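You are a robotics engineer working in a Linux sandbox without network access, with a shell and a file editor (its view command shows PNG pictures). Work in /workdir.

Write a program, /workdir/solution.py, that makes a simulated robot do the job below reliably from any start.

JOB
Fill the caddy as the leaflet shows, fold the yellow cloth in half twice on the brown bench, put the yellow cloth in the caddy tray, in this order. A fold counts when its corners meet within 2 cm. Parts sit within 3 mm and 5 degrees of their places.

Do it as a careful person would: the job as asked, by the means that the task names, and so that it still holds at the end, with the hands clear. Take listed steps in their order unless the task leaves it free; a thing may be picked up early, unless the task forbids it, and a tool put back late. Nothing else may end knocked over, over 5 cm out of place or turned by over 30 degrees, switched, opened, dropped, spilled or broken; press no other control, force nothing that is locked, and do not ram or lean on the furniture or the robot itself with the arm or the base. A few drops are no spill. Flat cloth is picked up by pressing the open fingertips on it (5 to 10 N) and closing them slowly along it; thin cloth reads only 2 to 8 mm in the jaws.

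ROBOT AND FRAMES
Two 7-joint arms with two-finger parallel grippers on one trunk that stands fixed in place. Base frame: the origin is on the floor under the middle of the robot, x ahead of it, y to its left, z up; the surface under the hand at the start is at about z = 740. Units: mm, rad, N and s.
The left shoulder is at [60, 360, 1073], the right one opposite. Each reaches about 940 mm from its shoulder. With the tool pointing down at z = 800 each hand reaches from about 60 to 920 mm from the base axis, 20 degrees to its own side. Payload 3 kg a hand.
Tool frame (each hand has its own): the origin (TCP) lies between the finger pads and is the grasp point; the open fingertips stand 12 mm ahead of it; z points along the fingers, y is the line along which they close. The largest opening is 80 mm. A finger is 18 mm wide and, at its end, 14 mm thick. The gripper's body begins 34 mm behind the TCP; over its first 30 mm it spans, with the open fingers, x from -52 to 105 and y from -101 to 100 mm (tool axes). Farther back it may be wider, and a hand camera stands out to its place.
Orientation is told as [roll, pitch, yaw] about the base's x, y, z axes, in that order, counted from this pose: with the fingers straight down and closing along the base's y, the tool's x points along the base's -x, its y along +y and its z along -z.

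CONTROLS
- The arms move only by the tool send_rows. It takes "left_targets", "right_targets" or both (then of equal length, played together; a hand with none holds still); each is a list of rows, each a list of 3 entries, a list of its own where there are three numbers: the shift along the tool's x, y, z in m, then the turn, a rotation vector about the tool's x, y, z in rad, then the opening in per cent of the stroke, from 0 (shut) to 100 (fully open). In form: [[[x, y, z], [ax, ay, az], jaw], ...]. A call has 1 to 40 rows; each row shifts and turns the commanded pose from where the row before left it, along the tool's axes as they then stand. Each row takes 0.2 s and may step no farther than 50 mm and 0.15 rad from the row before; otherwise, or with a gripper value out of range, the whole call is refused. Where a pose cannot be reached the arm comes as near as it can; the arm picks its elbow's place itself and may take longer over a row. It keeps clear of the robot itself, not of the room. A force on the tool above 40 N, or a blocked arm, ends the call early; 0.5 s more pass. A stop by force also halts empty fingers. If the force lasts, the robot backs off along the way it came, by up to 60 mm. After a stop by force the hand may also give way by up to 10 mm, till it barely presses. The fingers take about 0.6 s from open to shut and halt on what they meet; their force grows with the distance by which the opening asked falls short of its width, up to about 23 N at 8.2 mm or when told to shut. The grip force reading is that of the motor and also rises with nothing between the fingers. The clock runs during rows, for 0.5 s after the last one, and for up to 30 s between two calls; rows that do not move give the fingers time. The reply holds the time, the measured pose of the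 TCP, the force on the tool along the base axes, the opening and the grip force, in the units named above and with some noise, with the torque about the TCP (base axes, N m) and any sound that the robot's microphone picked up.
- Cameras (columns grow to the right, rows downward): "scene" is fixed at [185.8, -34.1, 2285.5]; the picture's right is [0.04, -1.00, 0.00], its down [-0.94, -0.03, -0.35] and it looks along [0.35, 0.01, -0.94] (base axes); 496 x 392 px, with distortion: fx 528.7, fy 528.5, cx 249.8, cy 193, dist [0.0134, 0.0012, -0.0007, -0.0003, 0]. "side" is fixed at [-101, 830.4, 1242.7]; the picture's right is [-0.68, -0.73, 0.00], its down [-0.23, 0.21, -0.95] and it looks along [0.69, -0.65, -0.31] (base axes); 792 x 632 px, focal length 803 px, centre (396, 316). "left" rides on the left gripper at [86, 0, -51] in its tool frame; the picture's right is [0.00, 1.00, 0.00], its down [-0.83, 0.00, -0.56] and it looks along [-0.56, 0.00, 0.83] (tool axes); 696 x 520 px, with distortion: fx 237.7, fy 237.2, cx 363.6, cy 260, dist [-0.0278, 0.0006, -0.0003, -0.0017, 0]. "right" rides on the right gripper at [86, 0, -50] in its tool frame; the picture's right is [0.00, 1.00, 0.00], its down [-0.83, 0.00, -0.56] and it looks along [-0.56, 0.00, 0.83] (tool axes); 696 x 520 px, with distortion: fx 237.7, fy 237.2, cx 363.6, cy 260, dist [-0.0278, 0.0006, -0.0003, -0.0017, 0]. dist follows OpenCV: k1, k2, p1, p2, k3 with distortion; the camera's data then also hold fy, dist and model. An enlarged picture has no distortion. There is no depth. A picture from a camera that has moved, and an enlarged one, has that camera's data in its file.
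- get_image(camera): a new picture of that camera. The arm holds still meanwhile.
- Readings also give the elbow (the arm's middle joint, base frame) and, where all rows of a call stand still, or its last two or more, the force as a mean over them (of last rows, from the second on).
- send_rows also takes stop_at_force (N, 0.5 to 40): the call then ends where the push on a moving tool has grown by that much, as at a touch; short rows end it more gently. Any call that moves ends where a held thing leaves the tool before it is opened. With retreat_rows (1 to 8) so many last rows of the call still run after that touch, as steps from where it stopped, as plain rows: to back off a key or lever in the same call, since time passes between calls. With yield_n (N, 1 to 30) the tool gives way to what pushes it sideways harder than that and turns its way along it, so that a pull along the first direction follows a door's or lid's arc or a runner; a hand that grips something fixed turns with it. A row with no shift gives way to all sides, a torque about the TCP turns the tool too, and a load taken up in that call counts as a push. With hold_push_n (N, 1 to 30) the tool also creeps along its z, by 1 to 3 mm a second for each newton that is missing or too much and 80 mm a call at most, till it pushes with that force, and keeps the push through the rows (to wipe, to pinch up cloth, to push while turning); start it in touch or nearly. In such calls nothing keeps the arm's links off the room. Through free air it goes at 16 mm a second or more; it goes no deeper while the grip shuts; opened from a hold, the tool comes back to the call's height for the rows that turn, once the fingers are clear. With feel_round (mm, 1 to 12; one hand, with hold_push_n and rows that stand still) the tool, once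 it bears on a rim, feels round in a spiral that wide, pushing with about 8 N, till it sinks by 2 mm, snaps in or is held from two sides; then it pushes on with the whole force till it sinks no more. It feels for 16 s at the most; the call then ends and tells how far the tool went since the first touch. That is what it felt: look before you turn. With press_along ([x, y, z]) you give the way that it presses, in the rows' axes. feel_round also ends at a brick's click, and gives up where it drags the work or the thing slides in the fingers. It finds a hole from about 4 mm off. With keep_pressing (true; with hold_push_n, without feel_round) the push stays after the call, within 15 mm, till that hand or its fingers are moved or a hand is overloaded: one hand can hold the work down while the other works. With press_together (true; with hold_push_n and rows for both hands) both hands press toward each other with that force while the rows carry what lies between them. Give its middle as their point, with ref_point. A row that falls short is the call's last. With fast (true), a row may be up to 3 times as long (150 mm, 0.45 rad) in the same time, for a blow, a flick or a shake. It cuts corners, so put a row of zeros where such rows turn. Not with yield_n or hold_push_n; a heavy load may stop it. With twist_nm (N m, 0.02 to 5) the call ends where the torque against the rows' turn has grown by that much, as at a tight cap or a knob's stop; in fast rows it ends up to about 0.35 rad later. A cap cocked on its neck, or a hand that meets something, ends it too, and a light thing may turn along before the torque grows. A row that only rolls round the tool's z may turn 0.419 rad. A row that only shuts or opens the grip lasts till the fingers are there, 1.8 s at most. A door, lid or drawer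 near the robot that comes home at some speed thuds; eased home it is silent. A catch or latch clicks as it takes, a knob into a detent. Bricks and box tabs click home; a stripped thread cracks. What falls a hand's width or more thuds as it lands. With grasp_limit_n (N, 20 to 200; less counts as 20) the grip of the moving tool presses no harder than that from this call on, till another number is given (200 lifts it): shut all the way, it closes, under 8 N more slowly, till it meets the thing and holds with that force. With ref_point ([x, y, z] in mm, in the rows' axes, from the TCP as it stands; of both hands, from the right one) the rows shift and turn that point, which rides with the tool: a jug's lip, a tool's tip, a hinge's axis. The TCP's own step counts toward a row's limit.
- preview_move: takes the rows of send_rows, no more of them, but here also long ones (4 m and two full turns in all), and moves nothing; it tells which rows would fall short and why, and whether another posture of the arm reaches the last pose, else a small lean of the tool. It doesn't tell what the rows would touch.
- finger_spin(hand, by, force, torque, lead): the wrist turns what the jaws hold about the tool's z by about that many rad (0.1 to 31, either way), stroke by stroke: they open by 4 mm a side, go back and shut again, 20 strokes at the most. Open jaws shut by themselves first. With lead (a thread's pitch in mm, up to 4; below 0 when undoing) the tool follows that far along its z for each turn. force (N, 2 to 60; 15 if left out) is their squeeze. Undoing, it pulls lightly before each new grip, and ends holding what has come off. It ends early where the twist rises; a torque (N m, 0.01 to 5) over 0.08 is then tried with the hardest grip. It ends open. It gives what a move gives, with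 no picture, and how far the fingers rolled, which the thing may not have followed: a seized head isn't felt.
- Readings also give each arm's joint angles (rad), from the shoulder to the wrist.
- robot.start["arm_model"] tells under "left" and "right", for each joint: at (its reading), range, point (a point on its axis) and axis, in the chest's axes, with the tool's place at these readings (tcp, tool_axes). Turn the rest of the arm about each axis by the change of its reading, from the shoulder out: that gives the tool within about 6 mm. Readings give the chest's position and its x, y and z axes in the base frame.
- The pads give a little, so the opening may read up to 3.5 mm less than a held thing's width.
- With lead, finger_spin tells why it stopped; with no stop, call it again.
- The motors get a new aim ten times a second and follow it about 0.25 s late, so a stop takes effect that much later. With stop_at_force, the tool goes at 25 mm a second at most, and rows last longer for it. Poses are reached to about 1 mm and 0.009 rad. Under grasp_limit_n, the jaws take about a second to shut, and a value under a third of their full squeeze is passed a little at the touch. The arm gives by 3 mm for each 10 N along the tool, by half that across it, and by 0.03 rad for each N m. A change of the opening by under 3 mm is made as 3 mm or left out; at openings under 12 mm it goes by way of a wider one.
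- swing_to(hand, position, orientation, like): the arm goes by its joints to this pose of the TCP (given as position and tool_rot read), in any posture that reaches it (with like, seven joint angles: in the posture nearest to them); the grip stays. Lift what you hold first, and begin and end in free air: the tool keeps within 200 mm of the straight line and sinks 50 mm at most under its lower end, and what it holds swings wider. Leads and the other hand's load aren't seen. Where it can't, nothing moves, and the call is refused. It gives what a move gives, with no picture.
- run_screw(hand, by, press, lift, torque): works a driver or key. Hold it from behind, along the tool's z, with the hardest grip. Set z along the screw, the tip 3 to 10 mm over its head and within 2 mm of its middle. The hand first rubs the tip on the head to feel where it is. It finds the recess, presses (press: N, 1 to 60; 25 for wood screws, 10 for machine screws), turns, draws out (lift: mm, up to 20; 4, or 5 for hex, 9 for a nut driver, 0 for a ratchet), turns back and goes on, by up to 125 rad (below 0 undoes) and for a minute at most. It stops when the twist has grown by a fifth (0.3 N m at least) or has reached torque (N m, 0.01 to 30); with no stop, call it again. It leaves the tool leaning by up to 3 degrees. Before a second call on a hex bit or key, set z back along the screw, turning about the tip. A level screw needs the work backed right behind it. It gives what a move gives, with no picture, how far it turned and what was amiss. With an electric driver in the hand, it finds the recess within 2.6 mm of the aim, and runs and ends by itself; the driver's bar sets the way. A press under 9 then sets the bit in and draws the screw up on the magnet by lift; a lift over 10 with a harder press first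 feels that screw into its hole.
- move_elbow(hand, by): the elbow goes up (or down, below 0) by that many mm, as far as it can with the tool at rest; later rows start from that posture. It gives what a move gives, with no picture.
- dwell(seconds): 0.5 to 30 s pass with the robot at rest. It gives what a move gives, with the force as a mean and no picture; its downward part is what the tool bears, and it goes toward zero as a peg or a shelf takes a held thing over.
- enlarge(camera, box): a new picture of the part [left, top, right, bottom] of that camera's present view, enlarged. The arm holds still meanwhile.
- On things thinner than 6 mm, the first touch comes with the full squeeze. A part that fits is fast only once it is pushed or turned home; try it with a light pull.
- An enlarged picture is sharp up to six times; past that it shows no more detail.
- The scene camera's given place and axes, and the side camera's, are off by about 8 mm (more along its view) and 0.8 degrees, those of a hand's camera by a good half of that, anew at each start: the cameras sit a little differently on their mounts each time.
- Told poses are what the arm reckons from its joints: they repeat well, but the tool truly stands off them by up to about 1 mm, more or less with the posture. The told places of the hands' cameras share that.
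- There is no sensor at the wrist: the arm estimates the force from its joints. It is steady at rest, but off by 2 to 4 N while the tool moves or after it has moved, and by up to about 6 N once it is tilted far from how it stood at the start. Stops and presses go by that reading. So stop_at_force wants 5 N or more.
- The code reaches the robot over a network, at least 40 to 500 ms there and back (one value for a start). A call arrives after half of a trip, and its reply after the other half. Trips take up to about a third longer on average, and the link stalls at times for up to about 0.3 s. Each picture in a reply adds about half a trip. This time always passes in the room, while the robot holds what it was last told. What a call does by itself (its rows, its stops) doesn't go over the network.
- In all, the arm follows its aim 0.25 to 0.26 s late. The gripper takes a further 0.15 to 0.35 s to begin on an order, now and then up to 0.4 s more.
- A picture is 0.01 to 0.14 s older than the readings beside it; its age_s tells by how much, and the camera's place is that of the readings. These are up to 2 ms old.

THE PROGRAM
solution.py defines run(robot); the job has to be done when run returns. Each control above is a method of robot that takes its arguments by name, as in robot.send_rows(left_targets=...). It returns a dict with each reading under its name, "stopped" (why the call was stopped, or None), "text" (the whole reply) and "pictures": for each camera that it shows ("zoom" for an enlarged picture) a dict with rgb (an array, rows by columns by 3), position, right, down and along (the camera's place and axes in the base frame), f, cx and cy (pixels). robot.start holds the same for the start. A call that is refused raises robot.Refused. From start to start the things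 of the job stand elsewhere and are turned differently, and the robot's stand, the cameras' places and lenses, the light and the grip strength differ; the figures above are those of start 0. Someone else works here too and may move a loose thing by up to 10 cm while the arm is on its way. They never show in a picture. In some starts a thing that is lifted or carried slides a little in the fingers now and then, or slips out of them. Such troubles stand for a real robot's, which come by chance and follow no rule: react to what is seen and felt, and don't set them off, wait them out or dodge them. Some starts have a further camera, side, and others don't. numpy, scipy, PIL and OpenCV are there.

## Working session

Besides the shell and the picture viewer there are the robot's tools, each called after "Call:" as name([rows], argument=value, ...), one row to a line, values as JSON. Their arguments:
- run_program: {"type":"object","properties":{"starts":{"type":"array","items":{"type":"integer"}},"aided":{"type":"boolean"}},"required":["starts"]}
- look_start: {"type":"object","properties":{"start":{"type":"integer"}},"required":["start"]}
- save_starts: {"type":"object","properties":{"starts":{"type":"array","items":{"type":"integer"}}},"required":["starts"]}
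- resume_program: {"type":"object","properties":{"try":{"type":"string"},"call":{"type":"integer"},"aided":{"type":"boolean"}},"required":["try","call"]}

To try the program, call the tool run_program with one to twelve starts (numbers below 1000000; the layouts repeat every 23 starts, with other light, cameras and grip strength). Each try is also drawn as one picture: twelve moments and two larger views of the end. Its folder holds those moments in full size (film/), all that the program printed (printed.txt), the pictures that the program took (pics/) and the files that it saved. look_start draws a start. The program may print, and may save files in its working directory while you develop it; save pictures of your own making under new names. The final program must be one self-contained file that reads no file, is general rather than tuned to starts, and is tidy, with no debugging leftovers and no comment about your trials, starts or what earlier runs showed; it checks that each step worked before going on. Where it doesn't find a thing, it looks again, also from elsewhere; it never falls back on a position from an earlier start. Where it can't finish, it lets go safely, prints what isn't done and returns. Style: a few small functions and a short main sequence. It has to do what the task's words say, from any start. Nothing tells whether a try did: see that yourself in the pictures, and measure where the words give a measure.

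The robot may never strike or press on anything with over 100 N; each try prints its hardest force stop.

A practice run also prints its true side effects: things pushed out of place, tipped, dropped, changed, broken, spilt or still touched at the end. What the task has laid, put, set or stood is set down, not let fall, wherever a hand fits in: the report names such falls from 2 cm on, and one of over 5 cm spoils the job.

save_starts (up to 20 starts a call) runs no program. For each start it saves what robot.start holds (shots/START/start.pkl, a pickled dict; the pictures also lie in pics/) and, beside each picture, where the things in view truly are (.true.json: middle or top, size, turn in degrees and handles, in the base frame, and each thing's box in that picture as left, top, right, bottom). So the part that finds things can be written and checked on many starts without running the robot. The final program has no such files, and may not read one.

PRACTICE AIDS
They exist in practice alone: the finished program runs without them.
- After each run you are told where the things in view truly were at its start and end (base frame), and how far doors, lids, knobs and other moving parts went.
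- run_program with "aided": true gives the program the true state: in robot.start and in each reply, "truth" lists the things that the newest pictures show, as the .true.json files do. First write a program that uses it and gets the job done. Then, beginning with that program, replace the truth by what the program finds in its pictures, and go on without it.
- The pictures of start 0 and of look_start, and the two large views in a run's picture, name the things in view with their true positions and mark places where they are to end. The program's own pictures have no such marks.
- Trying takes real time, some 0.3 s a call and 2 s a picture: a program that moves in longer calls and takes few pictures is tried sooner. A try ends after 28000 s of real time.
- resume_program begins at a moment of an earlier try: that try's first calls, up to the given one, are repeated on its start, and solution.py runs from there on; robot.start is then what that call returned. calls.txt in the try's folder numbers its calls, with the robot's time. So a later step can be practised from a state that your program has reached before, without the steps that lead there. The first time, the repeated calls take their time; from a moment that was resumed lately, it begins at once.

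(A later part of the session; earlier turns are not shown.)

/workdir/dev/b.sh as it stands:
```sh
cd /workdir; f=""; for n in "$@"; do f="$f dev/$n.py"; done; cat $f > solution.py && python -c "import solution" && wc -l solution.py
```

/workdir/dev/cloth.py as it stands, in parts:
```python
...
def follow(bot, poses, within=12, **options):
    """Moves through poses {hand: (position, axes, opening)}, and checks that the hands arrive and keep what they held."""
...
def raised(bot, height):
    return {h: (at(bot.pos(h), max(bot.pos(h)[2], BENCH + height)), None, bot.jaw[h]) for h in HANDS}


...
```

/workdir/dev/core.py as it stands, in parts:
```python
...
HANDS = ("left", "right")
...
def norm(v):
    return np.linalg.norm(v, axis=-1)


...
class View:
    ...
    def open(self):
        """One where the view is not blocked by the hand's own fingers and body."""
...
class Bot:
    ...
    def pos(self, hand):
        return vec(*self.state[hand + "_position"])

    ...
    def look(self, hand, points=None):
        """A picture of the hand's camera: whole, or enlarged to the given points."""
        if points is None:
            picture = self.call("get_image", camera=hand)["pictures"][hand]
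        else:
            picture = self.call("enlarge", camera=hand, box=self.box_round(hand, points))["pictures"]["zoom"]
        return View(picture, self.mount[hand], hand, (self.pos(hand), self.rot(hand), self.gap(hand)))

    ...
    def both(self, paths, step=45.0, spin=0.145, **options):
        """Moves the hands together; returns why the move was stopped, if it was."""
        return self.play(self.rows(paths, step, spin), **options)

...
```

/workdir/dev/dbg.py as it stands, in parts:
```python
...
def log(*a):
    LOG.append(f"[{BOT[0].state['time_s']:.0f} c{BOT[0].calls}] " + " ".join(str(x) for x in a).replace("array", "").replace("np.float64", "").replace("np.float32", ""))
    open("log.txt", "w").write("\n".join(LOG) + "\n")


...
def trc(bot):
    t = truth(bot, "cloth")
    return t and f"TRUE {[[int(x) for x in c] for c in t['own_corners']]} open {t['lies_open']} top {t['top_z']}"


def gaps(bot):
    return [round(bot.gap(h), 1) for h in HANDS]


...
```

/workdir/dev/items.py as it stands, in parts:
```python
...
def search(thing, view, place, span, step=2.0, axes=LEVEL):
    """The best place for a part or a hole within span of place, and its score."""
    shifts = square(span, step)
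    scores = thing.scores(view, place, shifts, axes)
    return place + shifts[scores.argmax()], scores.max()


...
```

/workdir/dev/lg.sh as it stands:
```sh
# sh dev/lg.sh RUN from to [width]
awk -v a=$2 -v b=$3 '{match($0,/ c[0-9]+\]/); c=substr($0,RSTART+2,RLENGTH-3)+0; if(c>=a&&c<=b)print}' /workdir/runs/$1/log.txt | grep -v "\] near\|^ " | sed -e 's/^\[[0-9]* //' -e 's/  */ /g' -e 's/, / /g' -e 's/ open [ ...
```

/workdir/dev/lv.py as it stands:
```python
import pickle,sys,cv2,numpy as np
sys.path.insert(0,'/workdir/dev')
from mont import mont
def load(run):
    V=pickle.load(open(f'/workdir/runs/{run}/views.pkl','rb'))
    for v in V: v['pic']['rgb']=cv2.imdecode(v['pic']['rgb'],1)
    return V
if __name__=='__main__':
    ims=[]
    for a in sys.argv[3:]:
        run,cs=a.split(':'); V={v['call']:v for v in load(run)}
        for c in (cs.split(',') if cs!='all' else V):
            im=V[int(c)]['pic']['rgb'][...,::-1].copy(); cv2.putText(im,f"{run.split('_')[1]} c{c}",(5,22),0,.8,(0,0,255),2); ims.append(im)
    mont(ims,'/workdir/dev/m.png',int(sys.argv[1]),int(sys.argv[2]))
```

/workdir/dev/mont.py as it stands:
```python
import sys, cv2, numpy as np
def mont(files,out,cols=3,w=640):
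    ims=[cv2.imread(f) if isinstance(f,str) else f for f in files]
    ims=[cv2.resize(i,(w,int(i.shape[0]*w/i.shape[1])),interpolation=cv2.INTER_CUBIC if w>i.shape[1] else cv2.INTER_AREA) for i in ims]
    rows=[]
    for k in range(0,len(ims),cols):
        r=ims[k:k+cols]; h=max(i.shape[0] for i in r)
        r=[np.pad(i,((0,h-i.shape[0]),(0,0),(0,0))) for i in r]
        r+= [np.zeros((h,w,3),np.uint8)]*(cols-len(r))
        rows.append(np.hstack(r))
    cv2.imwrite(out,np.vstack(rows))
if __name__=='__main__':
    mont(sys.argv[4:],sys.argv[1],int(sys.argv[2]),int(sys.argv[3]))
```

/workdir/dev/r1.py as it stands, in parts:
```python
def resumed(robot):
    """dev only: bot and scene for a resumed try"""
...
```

View /workdir/runs/069_start81/film.png

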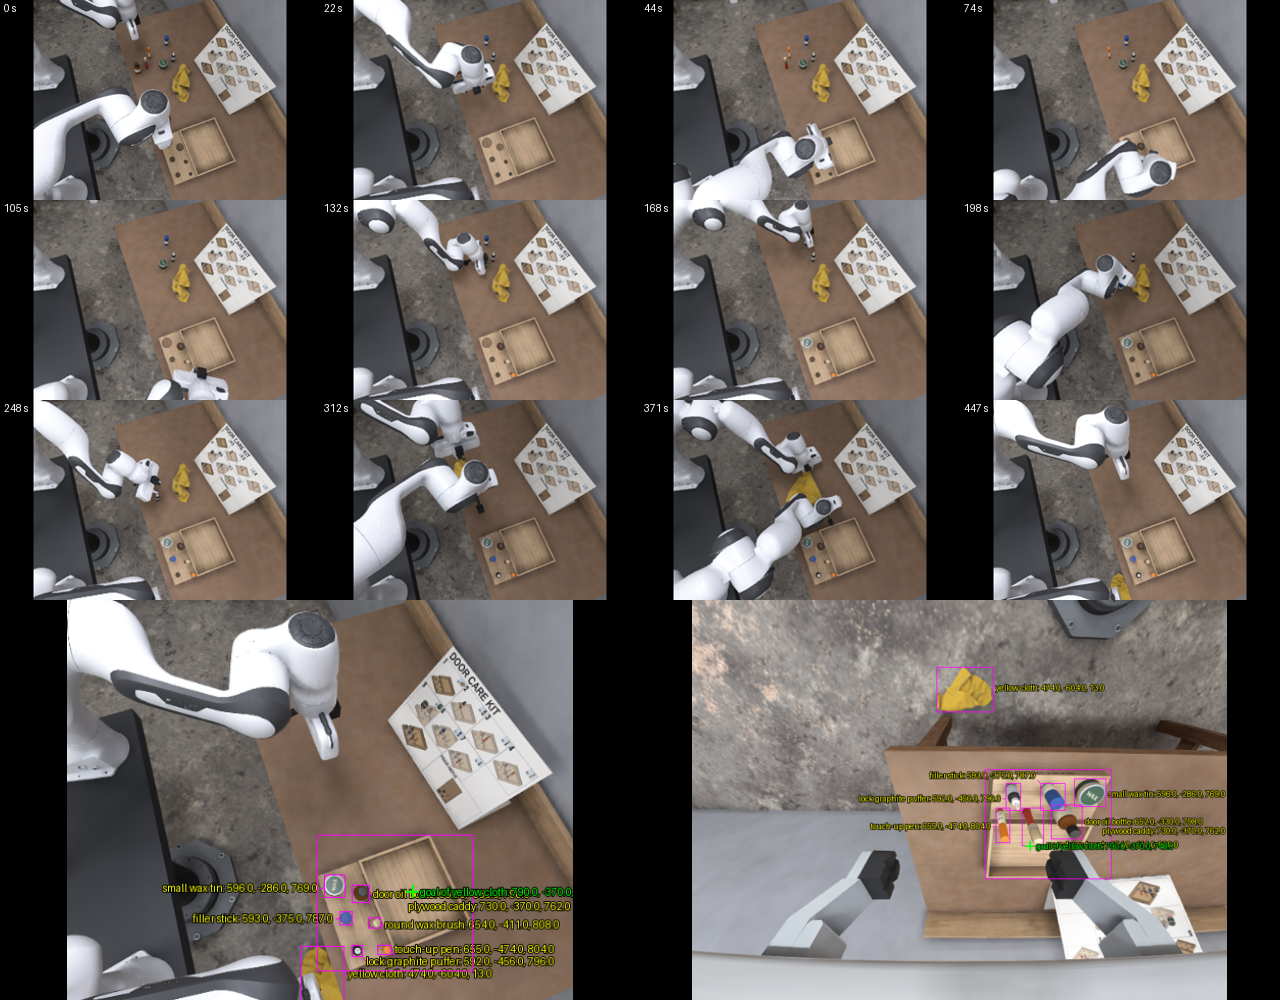

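```bash
cd /workdir; cat dev/r1.py; cat dev/m0.py; cat dev/f2.py; cd dev; python f2.py '069*'
```

```text
def resumed(robot):
    """dev only: bot and scene for a resumed try"""
    bot, scene = Bot(robot), Scene()
    bot.mount = {h: vec(*m) for h, m in MOUNT.items()}
    scene.caddy = vec(730, CADDY_Y, BLOCK)
    scene.front = 520.0
    scene.seated = list(PARTS)
    return bot, scene


MOUNT = {'left': [-0.4671, 4.2579, -4.5575, -0.0025, 0.0033, -0.005], 'right': [2.49, -2.19, 1.07, -0.007, 0.002, 0.002]}
CADDY_Y = -170
import sys,glob,re,ast
import numpy as np
np.set_printoptions(suppress=True,precision=0,linewidth=220)
def cs(l):
    m=re.search(r'(\[\[-?\d+, -?\d+, -?\d+\](, \[-?\d+, -?\d+, -?\d+\]){3}\])',l)
    return np.array(ast.literal_eval(m.group(1))) if m else None
def f(a): return '('+','.join(f'{int(round(x))}' for x in a)+')'
for r in sorted(sum([glob.glob(f'/workdir/runs/{p}') for p in sys.argv[1].split(',')],[])):
    L=open(r+'/log.txt').read().split('\n'); top1=None
    for i,l in enumerate(L):
        if ' STATE 0 fold' in l or ' STATE 1 fold' in l:
            c=cs(l); n=1 if ' STATE 0' in l else 2
            blk=[]
            for m in L[i+1:]:
                blk.append(m)
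                if ' STATE ' in m: break
            g=lambda k:next((m for m in blk if f'] {k} ' in m),'')
            dep=re.search(r'depth \[(.*?)\]',g('depth')); gp=re.search(r'clipped ([\d.]+) (\[.*?\])',g('clipped'))
            e=cs(blk[-1]); tr='TROUBLE' if any('TROUBLE' in m for m in blk) else ''
            if e is None or not gp: print(r[-7:],n,'aborted');continue
            near=np.argsort(c[:,0])[:2]; far=np.argsort(c[:,0])[2:]
            ap=re.search(r'apex (\[\[.*?\]\])',g('apex')); apt=cs(g('apex').split('TRUE')[1]) if ap else None
            if n==1:
                near=near[np.argsort(-c[near,1])]; far=far[np.argsort(-c[far,1])]; top1=set(near)
                err=np.array(ast.literal_eval(ap.group(1)))-apt[far,:2] if ap else np.zeros((2,2))
                print(r[-7:],'F1 dep',np.array(dep.group(1).split(),float),'z',c[near,2],gp.group(1),gp.group(2),'under',f(apt[far[0],:2]),'seen-true',f(err[0]),f(err[1]),'moved',f(e[far[0],:2]-apt[far[0],:2]),'top-bot L',f(e[near[0],:2]-e[far[0],:2]),'R',f(e[near[1],:2]-e[far[1],:2]),tr)
            else:
                ni=[k for k in near if k in top1][0]; no=[k for k in near if k!=ni][0]; fi=[k for k in far if k in top1][0]; fo=[k for k in far if k!=fi][0]
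                err=np.array(ast.literal_eval(ap.group(1)))[0]-apt[fo,:2]
                print(r[-7:],'  F2 dep',np.array(dep.group(1).split(),float),'z',c[no,2],gp.group(1),gp.group(2),'before near',f(c[ni,:2]-c[no,:2]),'far',f(c[fi,:2]-c[fo,:2]),'under',f(apt[fo,:2]),'seen-true',f(err),'apex fi',f(apt[fi,:2]-apt[fo,:2]),'| rel bottom: fi',f(e[fi,:2]-e[fo,:2]),'ni',f(e[ni,:2]-e[fo,:2]),'no',f(e[no,:2]-e[fo,:2]),tr)
                order=[fo,fi,ni,no]
        if ' STATE 2 ' in l or ' TRAY ' in l:
            e=cs(l); d=e[order[1:],:2]-e[order[0],:2]
            if ' TRAY ' in l: d=d@np.array([[0,-1],[1,0]])*[-1,-1]*[-1,-1]
            print(r[-7:],'      ',re.search(r'STATE 2 \w+|TRAY',l).group(0),f(e[order[0]]),*[f(x) for x in d],re.search(r'MISS \d+',l).group(0))
start80 F1 dep [12. 13.] z [737 736] 0.7 [2.3, 2.4] under (554,277) seen-true (3,3) (1,2) moved (0,0) top-bot L (2,-6) R (2,0) 
start80   F2 dep [13. 12.] z 736 0.7 [2.8, 2.9] before near (0,-2) far (-6,-2) under (536,76) seen-true (5,4) apex fi (6,5) | rel bottom: fi (6,5) ni (-1,-3) no (-2,-2) 
start80        STATE 2 slide_out (537,78,742) (6,5) (-1,-3) (-2,-2) MISS 11
start80        STATE 2 stow (501,118,741) (7,3) (-2,-3) (-2,-2) MISS 11
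start80        TRAY (706,-352,750) (6,1) (1,-3) (0,-2) MISS 7
start80        STATE 2 None (706,-352,750) (-1,6) (3,1) (2,0) MISS 7
start82 F1 dep [10. 12.] z [734 735] 0.7 [1.9, 1.9] under (529,367) seen-true (0,1) (0,3) moved (0,1) top-bot L (2,-9) R (6,1) 
start82   F2 dep [14. 14.] z 732 0.7 [2.5, 2.8] before near (0,-7) far (-6,-3) under (537,178) seen-true (1,1) apex fi (10,7) | rel bottom: fi (11,7) ni (-5,-5) no (-6,0) 
start82        STATE 2 open_out (539,180,741) (11,7) (-5,-5) (-6,0) MISS 20
start82 F1 dep [10. 11.] z [735 731] 0.7 [1.9, 2.2] under (526,350) seen-true (0,2) (2,1) moved (4,0) top-bot L (0,-2) R (10,-1) 
start82   F2 dep [15. 14.] z 735 0.7 [3.7, 2.8] before near (-3,-9) far (-3,0) under (534,179) seen-true (9,10) apex fi (6,8) | rel bottom: fi (6,8) ni (-2,-5) no (2,4) 
start82        STATE 2 slide_out (534,181,742) (6,8) (-2,-5) (2,4) MISS 15
start82        STATE 2 stow (497,214,735) (7,7) (-4,-5) (1,4) MISS 16
start82        TRAY (716,-256,750) (2,6) (0,-2) (0,4) MISS 8
start82        STATE 2 None (716,-256,750) (-6,2) (2,0) (-4,0) MISS 8
start83 F1 dep [13. 10.] z [735 733] 0.7 [1.8, 2.3] under (531,154) seen-true (4,1) (1,-1) moved (1,0) top-bot L (1,-3) R (5,-1) 
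start83   F2 dep [12. 12.] z 738 0.7 [3.4, 4.4] before near (-1,-6) far (-3,0) under (528,61) seen-true (13,12) apex fi (10,11) | rel bottom: fi (11,10) ni (3,2) no (7,6) 
start83        STATE 2 slide_out (527,64,744) (11,10) (3,2) (7,6) MISS 15
start83        STATE 2 stow (496,73,743) (10,10) (3,2) (7,7) MISS 14
start83        TRAY (711,-458,751) (11,6) (7,4) (6,6) MISS 13
start83        STATE 2 None (711,-458,751) (-6,11) (-4,7) (-6,6) MISS 13
start84 F1 dep [12. 12.] z [735 735] 0.7 [2.0, 2.0] under (540,276) seen-true (0,2) (2,1) moved (0,1) top-bot L (-1,-1) R (7,-3) 
start84   F2 dep [14. 12.] z 735 0.7 [4.5, 3.0] before near (-3,-8) far (-2,1) under (548,98) seen-true (8,13) apex fi (6,11) | rel bottom: fi (6,9) ni (-2,-6) no (0,3) 
start84        STATE 2 open_out (552,103,742) (6,9) (-2,-6) (0,3) MISS 17
start84 F1 dep [13. 10.] z [744 737] 0.7 [2.0, 2.0] under (533,272) seen-true (1,1) (3,0) moved (0,0) top-bot L (6,-3) R (7,2) 
start84   F2 dep [14. 12.] z 734 0.7 [3.5, 4.2] before near (2,-8) far (-3,-6) under (529,87) seen-true (-2,-1) apex fi (12,7) | rel bottom: fi (12,7) ni (-2,-5) no (-4,1) 
start84        STATE 2 open_out (528,88,743) (12,7) (-2,-5) (-4,1) MISS 18
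start84 F1 dep [11. 12.] z [742 737] 0.7 [2.0, 2.0] under (530,275) seen-true (2,2) (2,1) moved (0,0) top-bot L (8,-7) R (10,-1) 
start84   F2 dep [15. 14.] z 733 0.7 [3.8, 4.0] before near (-1,-10) far (-7,-7) under (532,80) seen-true (2,2) apex fi (12,8) | rel bottom: fi (12,7) ni (-3,-11) no (-1,2) 
start84        STATE 2 open_out (532,82,741) (12,7) (-3,-11) (-1,2) MISS 23
start85 F1 dep [12.  6.] z [737 727] 0.7 [1.9, 1.9] under (530,173) seen-true (2,0) (2,1) moved (0,0) top-bot L (0,-6) R (11,-3) 
start85   F2 dep [12. 13.] z 735 0.7 [3.2, 2.9] before near (-4,-11) far (-6,-1) under (546,65) seen-true (1,0) apex fi (12,7) | rel bottom: fi (12,8) ni (-2,-5) no (-5,0) 
start85        STATE 2 open_out (547,65,742) (12,8) (-2,-5) (-5,0) MISS 19
start85 F1 dep [10. 12.] z [734 737] 0.7 [1.9, 1.9] under (530,179) seen-true (2,0) (2,1) moved (0,0) top-bot L (5,-5) R (7,-1) 
start85   F2 dep [12. 12.] z 740 0.7 [3.6, 6.1] before near (-1,-7) far (-6,-5) under (540,65) seen-true (3,1) apex fi (6,2) | rel bottom: fi (6,2) ni (-4,-8) no (0,-1) 
start85        STATE 2 slide_out (540,66,742) (6,2) (-4,-8) (0,-1) MISS 14
start85        STATE 2 stow (499,76,739) (7,2) (-3,-8) (-1,-1) MISS 14
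start85        TRAY (706,-452,750) (4,4) (1,-5) (0,-1) MISS 9
start85        STATE 2 None (706,-452,750) (-4,4) (5,1) (1,0) MISS 9
start86 F1 dep [13. 12.] z [741 736] 0.7 [1.8, 2.0] under (528,270) seen-true (3,0) (0,2) moved (0,0) top-bot L (8,2) R (3,4) 
start86   F2 dep [14. 13.] z 731 0.7 [2.6, 3.2] before near (0,-3) far (2,-9) under (535,104) seen-true (1,-1) apex fi (6,5) | rel bottom: fi (7,5) ni (3,-1) no (0,2) 
start86        STATE 2 slide_out (535,106,743) (7,5) (3,-1) (0,2) MISS 9
start86        STATE 2 stow (499,118,739) (7,5) (2,0) (-1,2) MISS 9
start86        TRAY (705,-349,750) (2,4) (2,-3) (-1,1) MISS 7
start86        STATE 2 None (705,-349,750) (-4,2) (3,2) (-1,-1) MISS 7
start88 1 aborted
start88 F1 dep [12. 10.] z [741 739] 0.7 [1.9, 2.4] under (530,204) seen-true (1,1) (3,0) moved (1,0) top-bot L (6,2) R (2,3) 
start88   F2 dep [15. 12.] z 733 0.7 [3.4, 3.5] before near (2,-3) far (1,-7) under (544,80) seen-true (2,4) apex fi (1,4) | rel bottom: fi (2,4) ni (1,-2) no (-1,0) 
start88        STATE 2 slide_out (542,80,742) (2,4) (1,-2) (-1,0) MISS 6
start88        STATE 2 stow (500,75,730) (2,5) (-5,-1) (-5,1) MISS 9
start88        TRAY (712,-405,749) (4,3) (9,4) (1,2) MISS 10
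start88        STATE 2 None (712,-405,749) (-3,4) (-4,9) (-2,1) MISS 10
start89 F1 dep [11. 14.] z [739 740] 0.7 [2.0, 2.0] under (529,161) seen-true (2,0) (3,3) moved (-1,0) top-bot L (9,2) R (8,3) 
start89   F2 dep [15. 15.] z 734 0.7 [2.9, 3.8] before near (3,-8) far (1,-9) under (539,41) seen-true (1,0) apex fi (4,2) | rel bottom: fi (5,2) ni (0,-10) no (-2,-1) 
start89        STATE 2 slide_out (539,44,743) (5,2) (0,-10) (-2,-1) MISS 13
start89        STATE 2 stow (500,77,736) (4,2) (-2,-10) (-2,-1) MISS 13
start89        TRAY (713,-553,750) (7,2) (4,-4) (1,0) MISS 7
start89        STATE 2 None (713,-553,750) (-2,7) (4,4) (0,1) MISS 7
start90 F1 dep [5. 6.] z [727 726] 0.7 [2.4, 2.8] under (553,284) seen-true (3,-1) (0,2) moved (-7,0) top-bot L (6,3) R (-9,4) 
start90   F2 dep [12. 10.] z 735 0.7 [3.8, 3.5] before near (3,9) far (2,-6) under (541,127) seen-true (2,1) apex fi (-1,1) | rel bottom: fi (-1,1) ni (-4,0) no (-7,-7) 
start90        STATE 2 slide_out (541,127,743) (-1,1) (-4,0) (-7,-7) MISS 10
start90        STATE 2 stow (503,121,737) (-1,1) (-4,0) (-7,-8) MISS 11
start90        TRAY (707,-353,751) (-1,0) (1,2) (-1,-6) MISS 8
start90        STATE 2 None (707,-353,751) (0,-1) (-2,1) (6,-1) MISS 8
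start91 F1 dep [12. 10.] z [739 733] 0.7 [1.9, 1.9] under (530,272) seen-true (2,2) (2,0) moved (0,0) top-bot L (4,-5) R (16,-3) 
start91   F2 dep [12. 15.] z 737 0.7 [3.9, 3.2] before near (-3,-17) far (-6,-3) under (531,66) seen-true (2,1) apex fi (11,10) | rel bottom: fi (11,10) ni (-7,-18) no (-8,-3) 
start91        STATE 2 open_out (532,67,743) (11,10) (-7,-18) (-8,-3) MISS 33
start91 F1 dep [10.  7.] z [736 725] 0.7 [1.9, 2.9] under (525,245) seen-true (1,1) (2,0) moved (3,0) top-bot L (-2,-3) R (7,-4) 
start91   F2 dep [13. 13.] z 736 0.7 [4.1, 3.6] before near (-4,-6) far (-3,3) under (549,107) seen-true (3,2) apex fi (4,5) | rel bottom: fi (4,4) ni (-8,-7) no (-4,0) 
start91        STATE 2 slide_out (548,108,742) (4,4) (-8,-7) (-4,0) MISS 16
start91        STATE 2 stow (501,116,738) (4,5) (-8,-5) (-4,1) MISS 16
start91        TRAY (708,-354,751) (0,3) (-1,-3) (-3,0) MISS 6
start91        STATE 2 None (708,-354,751) (-3,0) (3,-1) (0,-3) MISS 6
start92 F1 dep [13.  8.] z [739 745] 0.7 [2.0, 2.0] under (529,220) seen-true (2,1) (1,2) moved (0,0) top-bot L (5,1) R (7,6) 
start92   F2 dep [13. 11.] z 740 0.7 [2.6, 4.1] before near (5,-7) far (1,-6) under (529,57) seen-true (-1,0) apex fi (5,3) | rel bottom: fi (4,2) ni (0,-9) no (-7,-4) 
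start92        STATE 2 slide_out (529,58,742) (4,2) (0,-9) (-7,-4) MISS 13
start92        STATE 2 stow (506,77,742) (4,2) (-1,-8) (-7,-3) MISS 12
start92        TRAY (711,-398,750) (6,2) (7,-2) (0,0) MISS 7
start92        STATE 2 None (711,-398,750) (-2,6) (2,7) (0,0) MISS 7
```

```bash
cd /workdir/dev; cat > f5.py <<'E'
import sys,glob,re,ast
import numpy as np
np.set_printoptions(suppress=True,precision=0,linewidth=220)
def cs(l):
    m=re.search(r'(\[\[-?\d+, -?\d+, -?\d+\](, \[-?\d+, -?\d+, -?\d+\]){3}\])',l)
    return np.array(ast.literal_eval(m.group(1)))+.5 if m else None
def f(a): return '('+','.join(f'{int(round(x))}' for x in a)+')'
def pts(l): return np.array([[float(x) for x in re.findall(r'-?[\d.]+',p)] for p in re.findall(r'\(\[(.*?)\]\)',l)[:2]])
for r in sorted(sum([glob.glob(f'/workdir/runs/{p}') for p in sys.argv[1].split(',')],[])):
    L=open(r+'/log.txt').read().split('\n')
    for i,l in enumerate(L):
        if ' STATE 0 fold' in l:
            c=cs(l); blk=[]
            for m in L[i+1:]:
                blk.append(m)
                if ' STATE ' in m: break
            g=lambda k:next((m for m in blk if f'] {k} ' in m),'')
            if not g('laid') or cs(blk[-1]) is None: continue
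            e=cs(blk[-1]); near=np.argsort(c[:,0])[:2]; far=np.argsort(c[:,0])[2:]
            near=near[np.argsort(-c[near,1])]; far=far[np.argsort(-c[far,1])]
            seen=np.array(ast.literal_eval(re.search(r'(\[\[.*\]\])',g('depth')).group(1)))
            clip=pts(g('clipped')); goal=pts(g('laid')); cl=cs(g('clipped').split('TRUE')[1]); la=cs(g('laid').split('TRUE')[1])
            s=r[-7:]
            for k in (0,1):
                s+=f" | {'LR'[k]} z{c[near[k],2]:.0f} seen-true{f(seen[k]-c[near[k],:2])} c-clip0{f(c[near[k],:2]-clip[k])} c-clip{f(cl[near[k],:2]-clip[k])} laid-goal{f(np.r_[la[near[k],:2]-goal[k],la[near[k],2]-740])} end-goal{f(e[near[k],:2]-goal[k])} bot-goal{f(e[far[k],:2]-goal[k])}"
            print(s)
E
python f5.py '069*'
```

```text
start80 | L z738 seen-true(4,1) c-clip0(-15,16) c-clip(-12,13) laid-goal(-12,12,34) end-goal(-24,14) bot-goal(-26,20) | R z736 seen-true(4,5) c-clip0(-17,-22) c-clip(-12,-19) laid-goal(-13,-19,34) end-goal(-24,-20) bot-goal(-26,-20)
start82 | L z734 seen-true(1,-1) c-clip0(-11,17) c-clip(-11,16) laid-goal(-12,16,30) end-goal(-21,16) bot-goal(-23,25) | R z736 seen-true(0,6) c-clip0(-12,-21) c-clip(-11,-19) laid-goal(-13,-19,34) end-goal(-19,-21) bot-goal(-25,-22)
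start82 | L z736 seen-true(3,-1) c-clip0(-12,17) c-clip(-9,15) laid-goal(-10,16,28) end-goal(-21,16) bot-goal(-21,18) | R z732 seen-true(2,5) c-clip0(-13,-20) c-clip(-12,-20) laid-goal(-13,-19,34) end-goal(-19,-25) bot-goal(-29,-24)
start83 | L z736 seen-true(3,-2) c-clip0(-16,18) c-clip(-12,16) laid-goal(-13,16,34) end-goal(-27,17) bot-goal(-28,20) | R z734 seen-true(4,4) c-clip0(-14,-20) c-clip(-12,-17) laid-goal(-12,-16,36) end-goal(-22,-21) bot-goal(-28,-20)
start84 | L z736 seen-true(2,-1) c-clip0(-14,17) c-clip(-13,13) laid-goal(-13,13,34) end-goal(-24,16) bot-goal(-23,17) | R z736 seen-true(1,4) c-clip0(-13,-20) c-clip(-10,-20) laid-goal(-11,-20,32) end-goal(-19,-22) bot-goal(-26,-19)
start84 | L z744 seen-true(1,2) c-clip0(-14,14) c-clip(-10,12) laid-goal(-9,11,30) end-goal(-18,13) bot-goal(-24,16) | R z738 seen-true(2,2) c-clip0(-12,-18) c-clip(-11,-16) laid-goal(-12,-16,32) end-goal(-19,-17) bot-goal(-26,-19)
start84 | L z742 seen-true(1,0) c-clip0(-12,16) c-clip(-10,16) laid-goal(-9,17,30) end-goal(-17,17) bot-goal(-25,24) | R z738 seen-true(1,4) c-clip0(-13,-20) c-clip(-11,-18) laid-goal(-12,-16,32) end-goal(-17,-20) bot-goal(-27,-20)
start85 | L z738 seen-true(3,-1) c-clip0(-14,17) c-clip(-11,15) laid-goal(-12,14,36) end-goal(-25,17) bot-goal(-25,23) | R z728 seen-true(5,4) c-clip0(-11,-20) c-clip(-7,-19) laid-goal(-10,-19,30) end-goal(-14,-22) bot-goal(-25,-19)
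start85 | L z734 seen-true(3,-1) c-clip0(-13,17) c-clip(-11,13) laid-goal(-11,14,34) end-goal(-20,16) bot-goal(-25,22) | R z738 seen-true(2,5) c-clip0(-13,-21) c-clip(-9,-21) laid-goal(-10,-20,30) end-goal(-18,-20) bot-goal(-25,-19)
start86 | L z742 seen-true(1,-1) c-clip0(-14,17) c-clip(-10,15) laid-goal(-11,15,30) end-goal(-18,17) bot-goal(-26,15) | R z736 seen-true(1,2) c-clip0(-14,-18) c-clip(-12,-14) laid-goal(-12,-14,34) end-goal(-19,-17) bot-goal(-22,-21)
start88 | L z742 seen-true(2,-1) c-clip0(-14,17) c-clip(-10,13) laid-goal(-10,15,32) end-goal(-18,15) bot-goal(-24,13) | R z740 seen-true(3,2) c-clip0(-14,-19) c-clip(-14,-15) laid-goal(-14,-15,36) end-goal(-25,-18) bot-goal(-27,-21)
start89 | L z740 seen-true(1,-2) c-clip0(-12,18) c-clip(-10,15) laid-goal(-10,17,32) end-goal(-17,17) bot-goal(-26,15) | R z740 seen-true(1,1) c-clip0(-14,-17) c-clip(-10,-15) laid-goal(-11,-16,32) end-goal(-18,-18) bot-goal(-26,-22)
start90 | L z728 seen-true(6,-2) c-clip0(-10,18) c-clip(-13,14) laid-goal(-16,12,38) end-goal(-26,20) bot-goal(-32,17) | R z726 seen-true(5,6) c-clip0(-11,-22) c-clip(-12,-14) laid-goal(-13,-15,34) end-goal(-26,-17) bot-goal(-17,-21)
start91 | L z740 seen-true(1,-1) c-clip0(-13,17) c-clip(-10,15) laid-goal(-9,16,30) end-goal(-21,17) bot-goal(-25,22) | R z734 seen-true(2,5) c-clip0(-13,-21) c-clip(-9,-21) laid-goal(-8,-20,30) end-goal(-10,-21) bot-goal(-26,-18)
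start91 | L z736 seen-true(2,-1) c-clip0(-12,19) c-clip(-13,15) laid-goal(-10,14,32) end-goal(-25,14) bot-goal(-23,16) | R z726 seen-true(4,7) c-clip0(-11,-23) c-clip(-13,-20) laid-goal(-14,-19,38) end-goal(-22,-27) bot-goal(-28,-23)
start92 | L z740 seen-true(0,0) c-clip0(-13,16) c-clip(-12,13) laid-goal(-11,13,34) end-goal(-20,14) bot-goal(-25,13) | R z746 seen-true(2,0) c-clip0(-11,-16) c-clip(-7,-14) laid-goal(-9,-15,28) end-goal(-17,-14) bot-goal(-24,-20)
```

```bash
cd /workdir; sh dev/lg.sh 069_start88 331 350 260; python dev/lv.py 3 520 069_start88:344,346,323 069_start92:281,290,299; sh dev/lg.sh 069_start92 278 300 200
```

```text
c331] SEEN 0.26 True TRUE [[495 76 740] [500 75 730] [502 80 730] [495 74 751]]
c331] oblong [152.59 159.18 162.74 160.43] 1.035
c331] overhang 22.5 20.6
c331] STATE 2 stow 1 1 HALF 5 MISS 9 [[495 76 740] [500 75 730] [502 80 730] [495 74 751]]
c334] still 1.0 613
c338] posture right [-0. 0.91 0.81 2.11 -2.17 1.03 0.78] [345.0 -300.9 1222.0] [1.11 0.8 3.54]
c338] clipped 0.8 [80.0 5.8] [([517.1 31.2])] TRUE [[500 75 764] [497 74 759] [500 78 754] [504 73 772]]
c339] hang [80.0 4.3] TRUE [[711 -126 974] [711 -135 971] [709 -137 963] [719 -109 970]]
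c340] laid [80.0 4.5] TRUE [[711 -370 792] [712 -384 787] [709 -382 779] [716 -358 792]]
c344] TRAY 0.242 [95.97 83.98] HALF 5 MISS 10 [[710 -404 754] [712 -405 749] [709 -401 749] [708 -396 769]]
c346] CLOSE 15.0 HALF 5 MISS 10 [[710 -404 754] [712 -405 749] [709 -401 749] [708 -396 769]]
c346] STATE 2 None 2 1 HALF 5 MISS 10 [[710 -404 754] [712 -405 749] [709 -401 749] [708 -396 769]]
c346] DONE
c346] real 1559
c281] SEEN 0.88 True TRUE [[488 -135 726] [713 -70 745] [758 142 743] [529 177 742]]
c281]
c281] STATE 0 slide_out 0 0 HALF 234 MISS 387 [[488 -135 726] [713 -70 745] [758 142 743] [529 177 742]]
c283] still 1.0 1516
c286] slid TRUE [[490 -93 730] [702 -19 745] [740 200 743] [505 220 742]]
c290] SEEN 0.86 True TRUE [[490 -93 730] [702 -19 745] [740 200 743] [505 220 742]]
c290] overhang 14.0 27.1
c290] STATE 0 slide_out 1 0 HALF 236 MISS 385 [[490 -93 730] [702 -19 745] [740 200 743] [505 220 742]]
c292] still 1.0 1447
c295] slid TRUE [[491 -92 730] [702 -18 745] [740 202 743] [504 221 742]]
c299] SEEN 0.86 True TRUE [[491 -92 730] [702 -18 745] [740 202 743] [504 221 742]]
c299] overhang 15.8 26.0
c299] STATE 0 slide_out 2 0 HALF 237 MISS 385 [[491 -92 730] [702 -18 745] [740 202 743] [504 221 742]]
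```

View /workdir/dev/m.png

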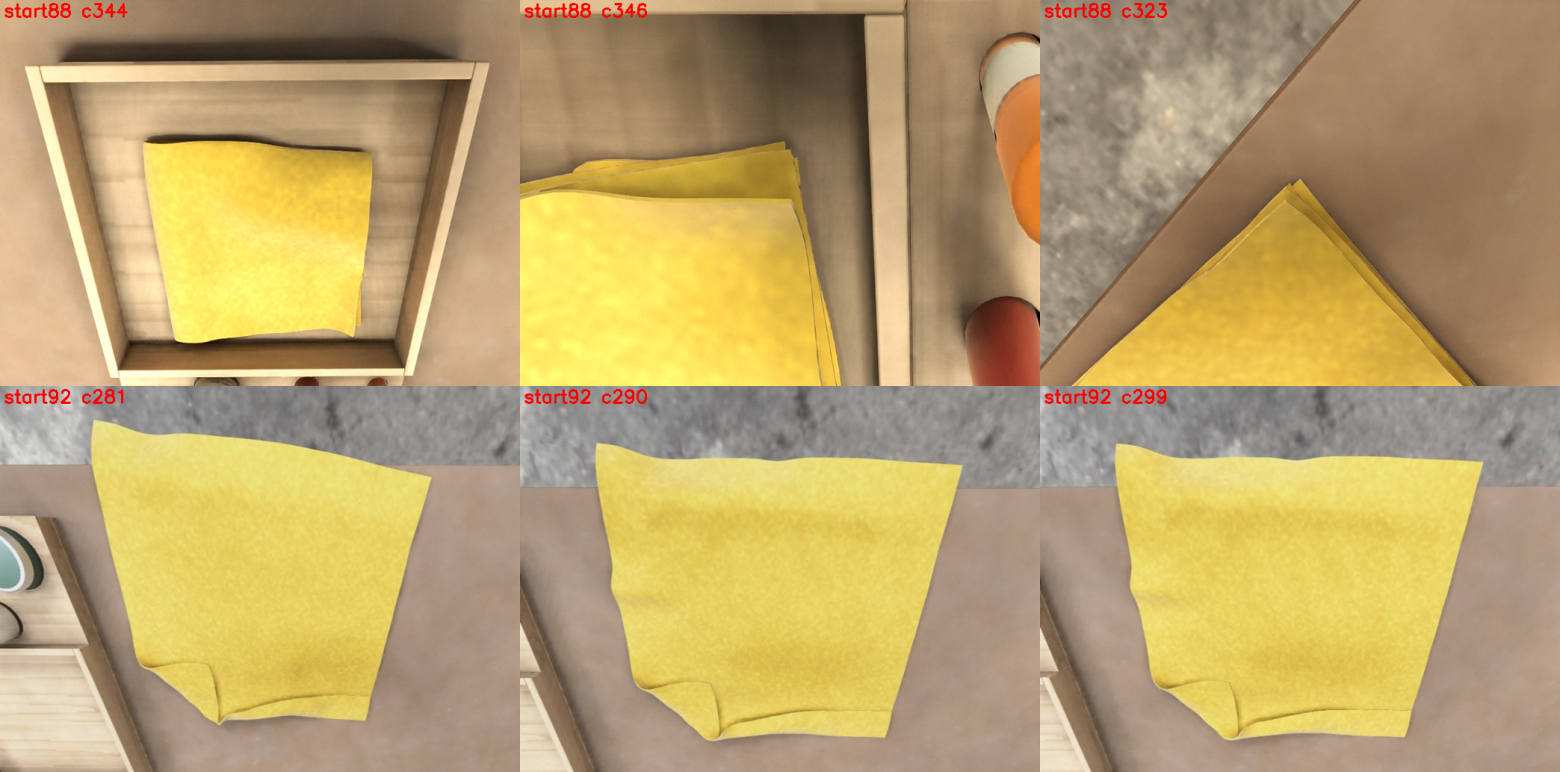

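```bash
cd /workdir; grep -h "STATE 2 None\|STATE 2 stow" runs/06[1-9]*/log.txt | sed -e 's/^\[[0-9]* //' -e 's/STATE 2 //' | awk '{print}' | python -c "
import sys,re,ast,numpy as np
for l in sys.stdin:
    m=re.search(r'\[\[.*\]\]',l)
    if not m: continue
    c=np.array(ast.literal_eval(m.group(0))); d=np.linalg.norm(c[:,None]-c,axis=2).max()
    print(l.split()[1][:4], sorted(c[:,2].tolist()), round(d), end=' | ' if 'stow' in l else '\n')
"; grep -n "mount" runs/069_start81/log.txt | cut -c1-250; sed -n '225,245p' runs/069_start81/calls.txt | tr '\n' ';'
```

```text
stow [741, 743, 744, 746] 15 | stow [739, 740, 744, 745] 19 | stow [741, 742, 744, 746] 7 | stow [741, 743, 746, 746] 30 | stow [741, 743, 745, 746] 15 | stow [740, 741, 742, 742] 15 | stow [730, 730, 746, 752] 24 | stow [726, 732, 744, 746] 20 | stow [736, 738, 744, 745] 16 | stow [734, 735, 739, 743] 9 | stow [735, 735, 739, 741] 9 | stow [731, 731, 737, 739] 14 | stow [740, 743, 746, 747] 7 | stow [736, 738, 738, 738] 16 | stow [732, 736, 738, 743] 13 | stow [740, 741, 742, 745] 12 | None [749, 750, 752, 755] 9
stow [735, 737, 742, 745] 18 | None [749, 750, 751, 755] 10
stow [741, 743, 744, 744] 14 | None [749, 751, 752, 753] 13
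stow [739, 739, 741, 742] 14 | None [749, 750, 751, 753] 10
stow [739, 739, 741, 746] 10 | None [749, 750, 753, 757] 11
stow [730, 730, 740, 751] 23 | None [749, 749, 754, 769] 22
stow [736, 736, 736, 741] 14 | None [749, 750, 752, 758] 11
stow [735, 737, 738, 740] 11 | None [749, 751, 752, 752] 8
stow [738, 738, 739, 743] 16 | None [749, 751, 752, 755] 9
stow [741, 742, 744, 746] 12 | None [749, 750, 752, 757] 10
2:[17 c15] mount {'left': ([  0.04,   3.11, -10.11,   0.  ,   0.  ,  -0.  ]), 'right': ([-1.03,  5.37,  2.69, -0.  ,  0.  ,  0.  ])} [ 731.41 -371.63  767.5 ] -0.0020151278534883284 {'oil bottle': ([579.7, 207.1, 740. ]), 'wax brush': ([639.6, 213.6,
225 373.0 s send_rows;226 375.0 s send_rows;227 379.4 s send_rows;228 383.3 s send_rows;229 383.4 s get_image;230 383.7 s enlarge;231 384.1 s preview_move;232 391.1 s send_rows;233 391.3 s get_image;234 393.0 s send_rows;235 402.6 s send_rows;236 404.4 s send_rows;237 409.8 s send_rows;238 412.2 s send_rows;239 414.9 s send_rows;240 420.1 s send_rows;241 421.4 s send_rows;242 422.6 s send_rows;243 424.0 s send_rows;244 428.4 s send_rows;245 432.3 s send_rows;
```

```bash
cd /workdir; cat > dev/m1.py <<'E'


MOUNT = {'left': [0.04, 3.11, -10.11, 0, 0, 0], 'right': [-1.03, 5.37, 2.69, 0, 0, 0]}
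CADDY_Y = -370
E
cat > dev/c20.py <<'E'


def run(robot):
    bot, scene = resumed(robot)
    def shots(tag):
        bot.look("left"); bot.look("right")
        log(tag, gaps(bot), bot.pos("left"), bot.pos("right"), trc(bot))
    span = bot.pos("left")[1] - bot.pos("right")[1]
    shots("laid")
    bot.both({h: [(None, None, 26)] for h in HANDS})
    shots("open")
    bot.both({h: [(bot.pos(h) + [40, 0, -3], None, 26)] for h in HANDS}, step=14)
    shots("stroke")
    follow(bot, [raised(bot, 140)], within=40)
    shots("raised")
    follow(bot, [raised(bot, 250)], within=40)
    shots("high")
    bot.both({h: [(None, None, 80)] * 3 for h in HANDS})
    shots("wide")
E
sh dev/b.sh core items fill cloth r1 m1 c20 dbg; python dev/chk.py
```

```text
2012 solution.py
undefined set()
unused {'calibrate_cameras', 'on_level', 'fold_and_stow', 'find_front', 'fill_caddy', 'survey'}
```

Call:
resume_program(try="runs/069_start81", call=240, aided=true)

```text
start 81: the program ran to its end; ended at 433 s after 19 calls; force stops 0; side effects: none; picture: runs/070_start81/film.png
truly, at the start (base frame, mm): door oil bottle middle [580.0, 206.0, 790.0], turned 114.0 degrees; round wax brush middle [640.0, 213.0, 800.0], turned -95.0 degrees; touch-up pen middle [682.0, 278.0, 796.0], turned -63.0 degrees; small wax tin middle [747.0, 190.0, 761.0], turned 97.0 degrees; filler stick middle [826.0, 345.0, 779.0], turned -176.0 degrees; lock graphite puffer middle [822.0, 207.0, 788.0], turned 142.0 degrees; yellow cloth middle [805.0, 23.0, 763.0], its own corners [[746.0, 23.0, 741.0], [790.0, -97.0, 741.0], [774.0, 8.0, 805.0], [857.0, 162.0, 741.0]], 22% lying open; brown bench top [871.0, -50.0, 740.0], turned -90.0 degrees; caddy tray top [790.0, -370.0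, 748.0], turned -90.0 degrees; plywood caddy middle [730.0, -370.0, 762.0], turned -90.0 degrees
truly, at the end (base frame, mm): door oil bottle middle [652.0, -330.0, 798.0], turned 69.0 degrees; round wax brush middle [654.0, -411.0, 808.0], turned -84.0 degrees; touch-up pen middle [655.0, -474.0, 804.0], turned -50.0 degrees; small wax tin middle [596.0, -286.0, 769.0], turned 60.0 degrees; filler stick middle [593.0, -375.0, 787.0], turned -168.0 degrees; lock graphite puffer middle [592.0, -456.0, 796.0], turned 119.0 degrees; yellow cloth middle [744.0, -60.0, 751.0], its own corners [[691.0, -34.0, 742.0], [748.0, -109.0, 756.0], [685.0, 35.0, 743.0], [577.0, -19.0, 741.0]], 43% lying open; brown bench top [871.0, -50.0, 740.0], turned -90.0 degrees; caddy tray top [790.0, -370.0, 748.0], turned -90.0 degrees; leaflet middle [1073.0, -36.0, 873.0], turned -84.0 degrees; plywood caddy middle [730.0, -370.0, 762.0], turned -90.0 degrees
```

```bash
cd /workdir; cut -c1-220 runs/070_start81/log.txt; python dev/lv.py 4 400 070_start81:all
```

```text
[420 c4] laid [2.4, 3.6] [762.5 118.7 766.9] [ 761.6 -118.6  767. ] TRUE [[668, -21, 745], [768, -137, 755], [748, 138, 747], [552, -1, 741]] open 0.43 top 791.0
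[422 c7] open [25.6, 25.6] [761.9 118.9 765.9] [ 761.2 -118.8  765.6] TRUE [[664, -19, 742], [764, -129, 766], [745, 132, 741], [552, -1, 741]] open 0.46 top 794.0
[424 c10] stroke [25.6, 25.6] [802.3 119.5 763.9] [ 801.1 -119.3  763.4] TRUE [[686, -29, 742], [807, -129, 761], [764, 138, 741], [573, -22, 741]] open 0.48 top 788.0
[426 c13] raised [25.6, 25.6] [801.6 119.6 879.3] [ 801.  -119.1  878.9] TRUE [[687, -29, 742], [803, -123, 872], [692, 86, 741], [573, -22, 741]] open 0.45 top 895.0
[429 c16] high [25.6, 25.6] [801.7 119.2 989.2] [ 800.4 -119.   990.6] TRUE [[691, -34, 742], [748, -109, 756], [685, 35, 743], [577, -19, 741]] open 0.43 top 801.0
[432 c19] wide [80.0, 80.0] [801.3 119.4 989.6] [ 800.4 -119.   990.4] TRUE [[691, -34, 742], [748, -109, 756], [685, 35, 743], [577, -19, 741]] open 0.43 top 801.0
[432 c19] real 50
```

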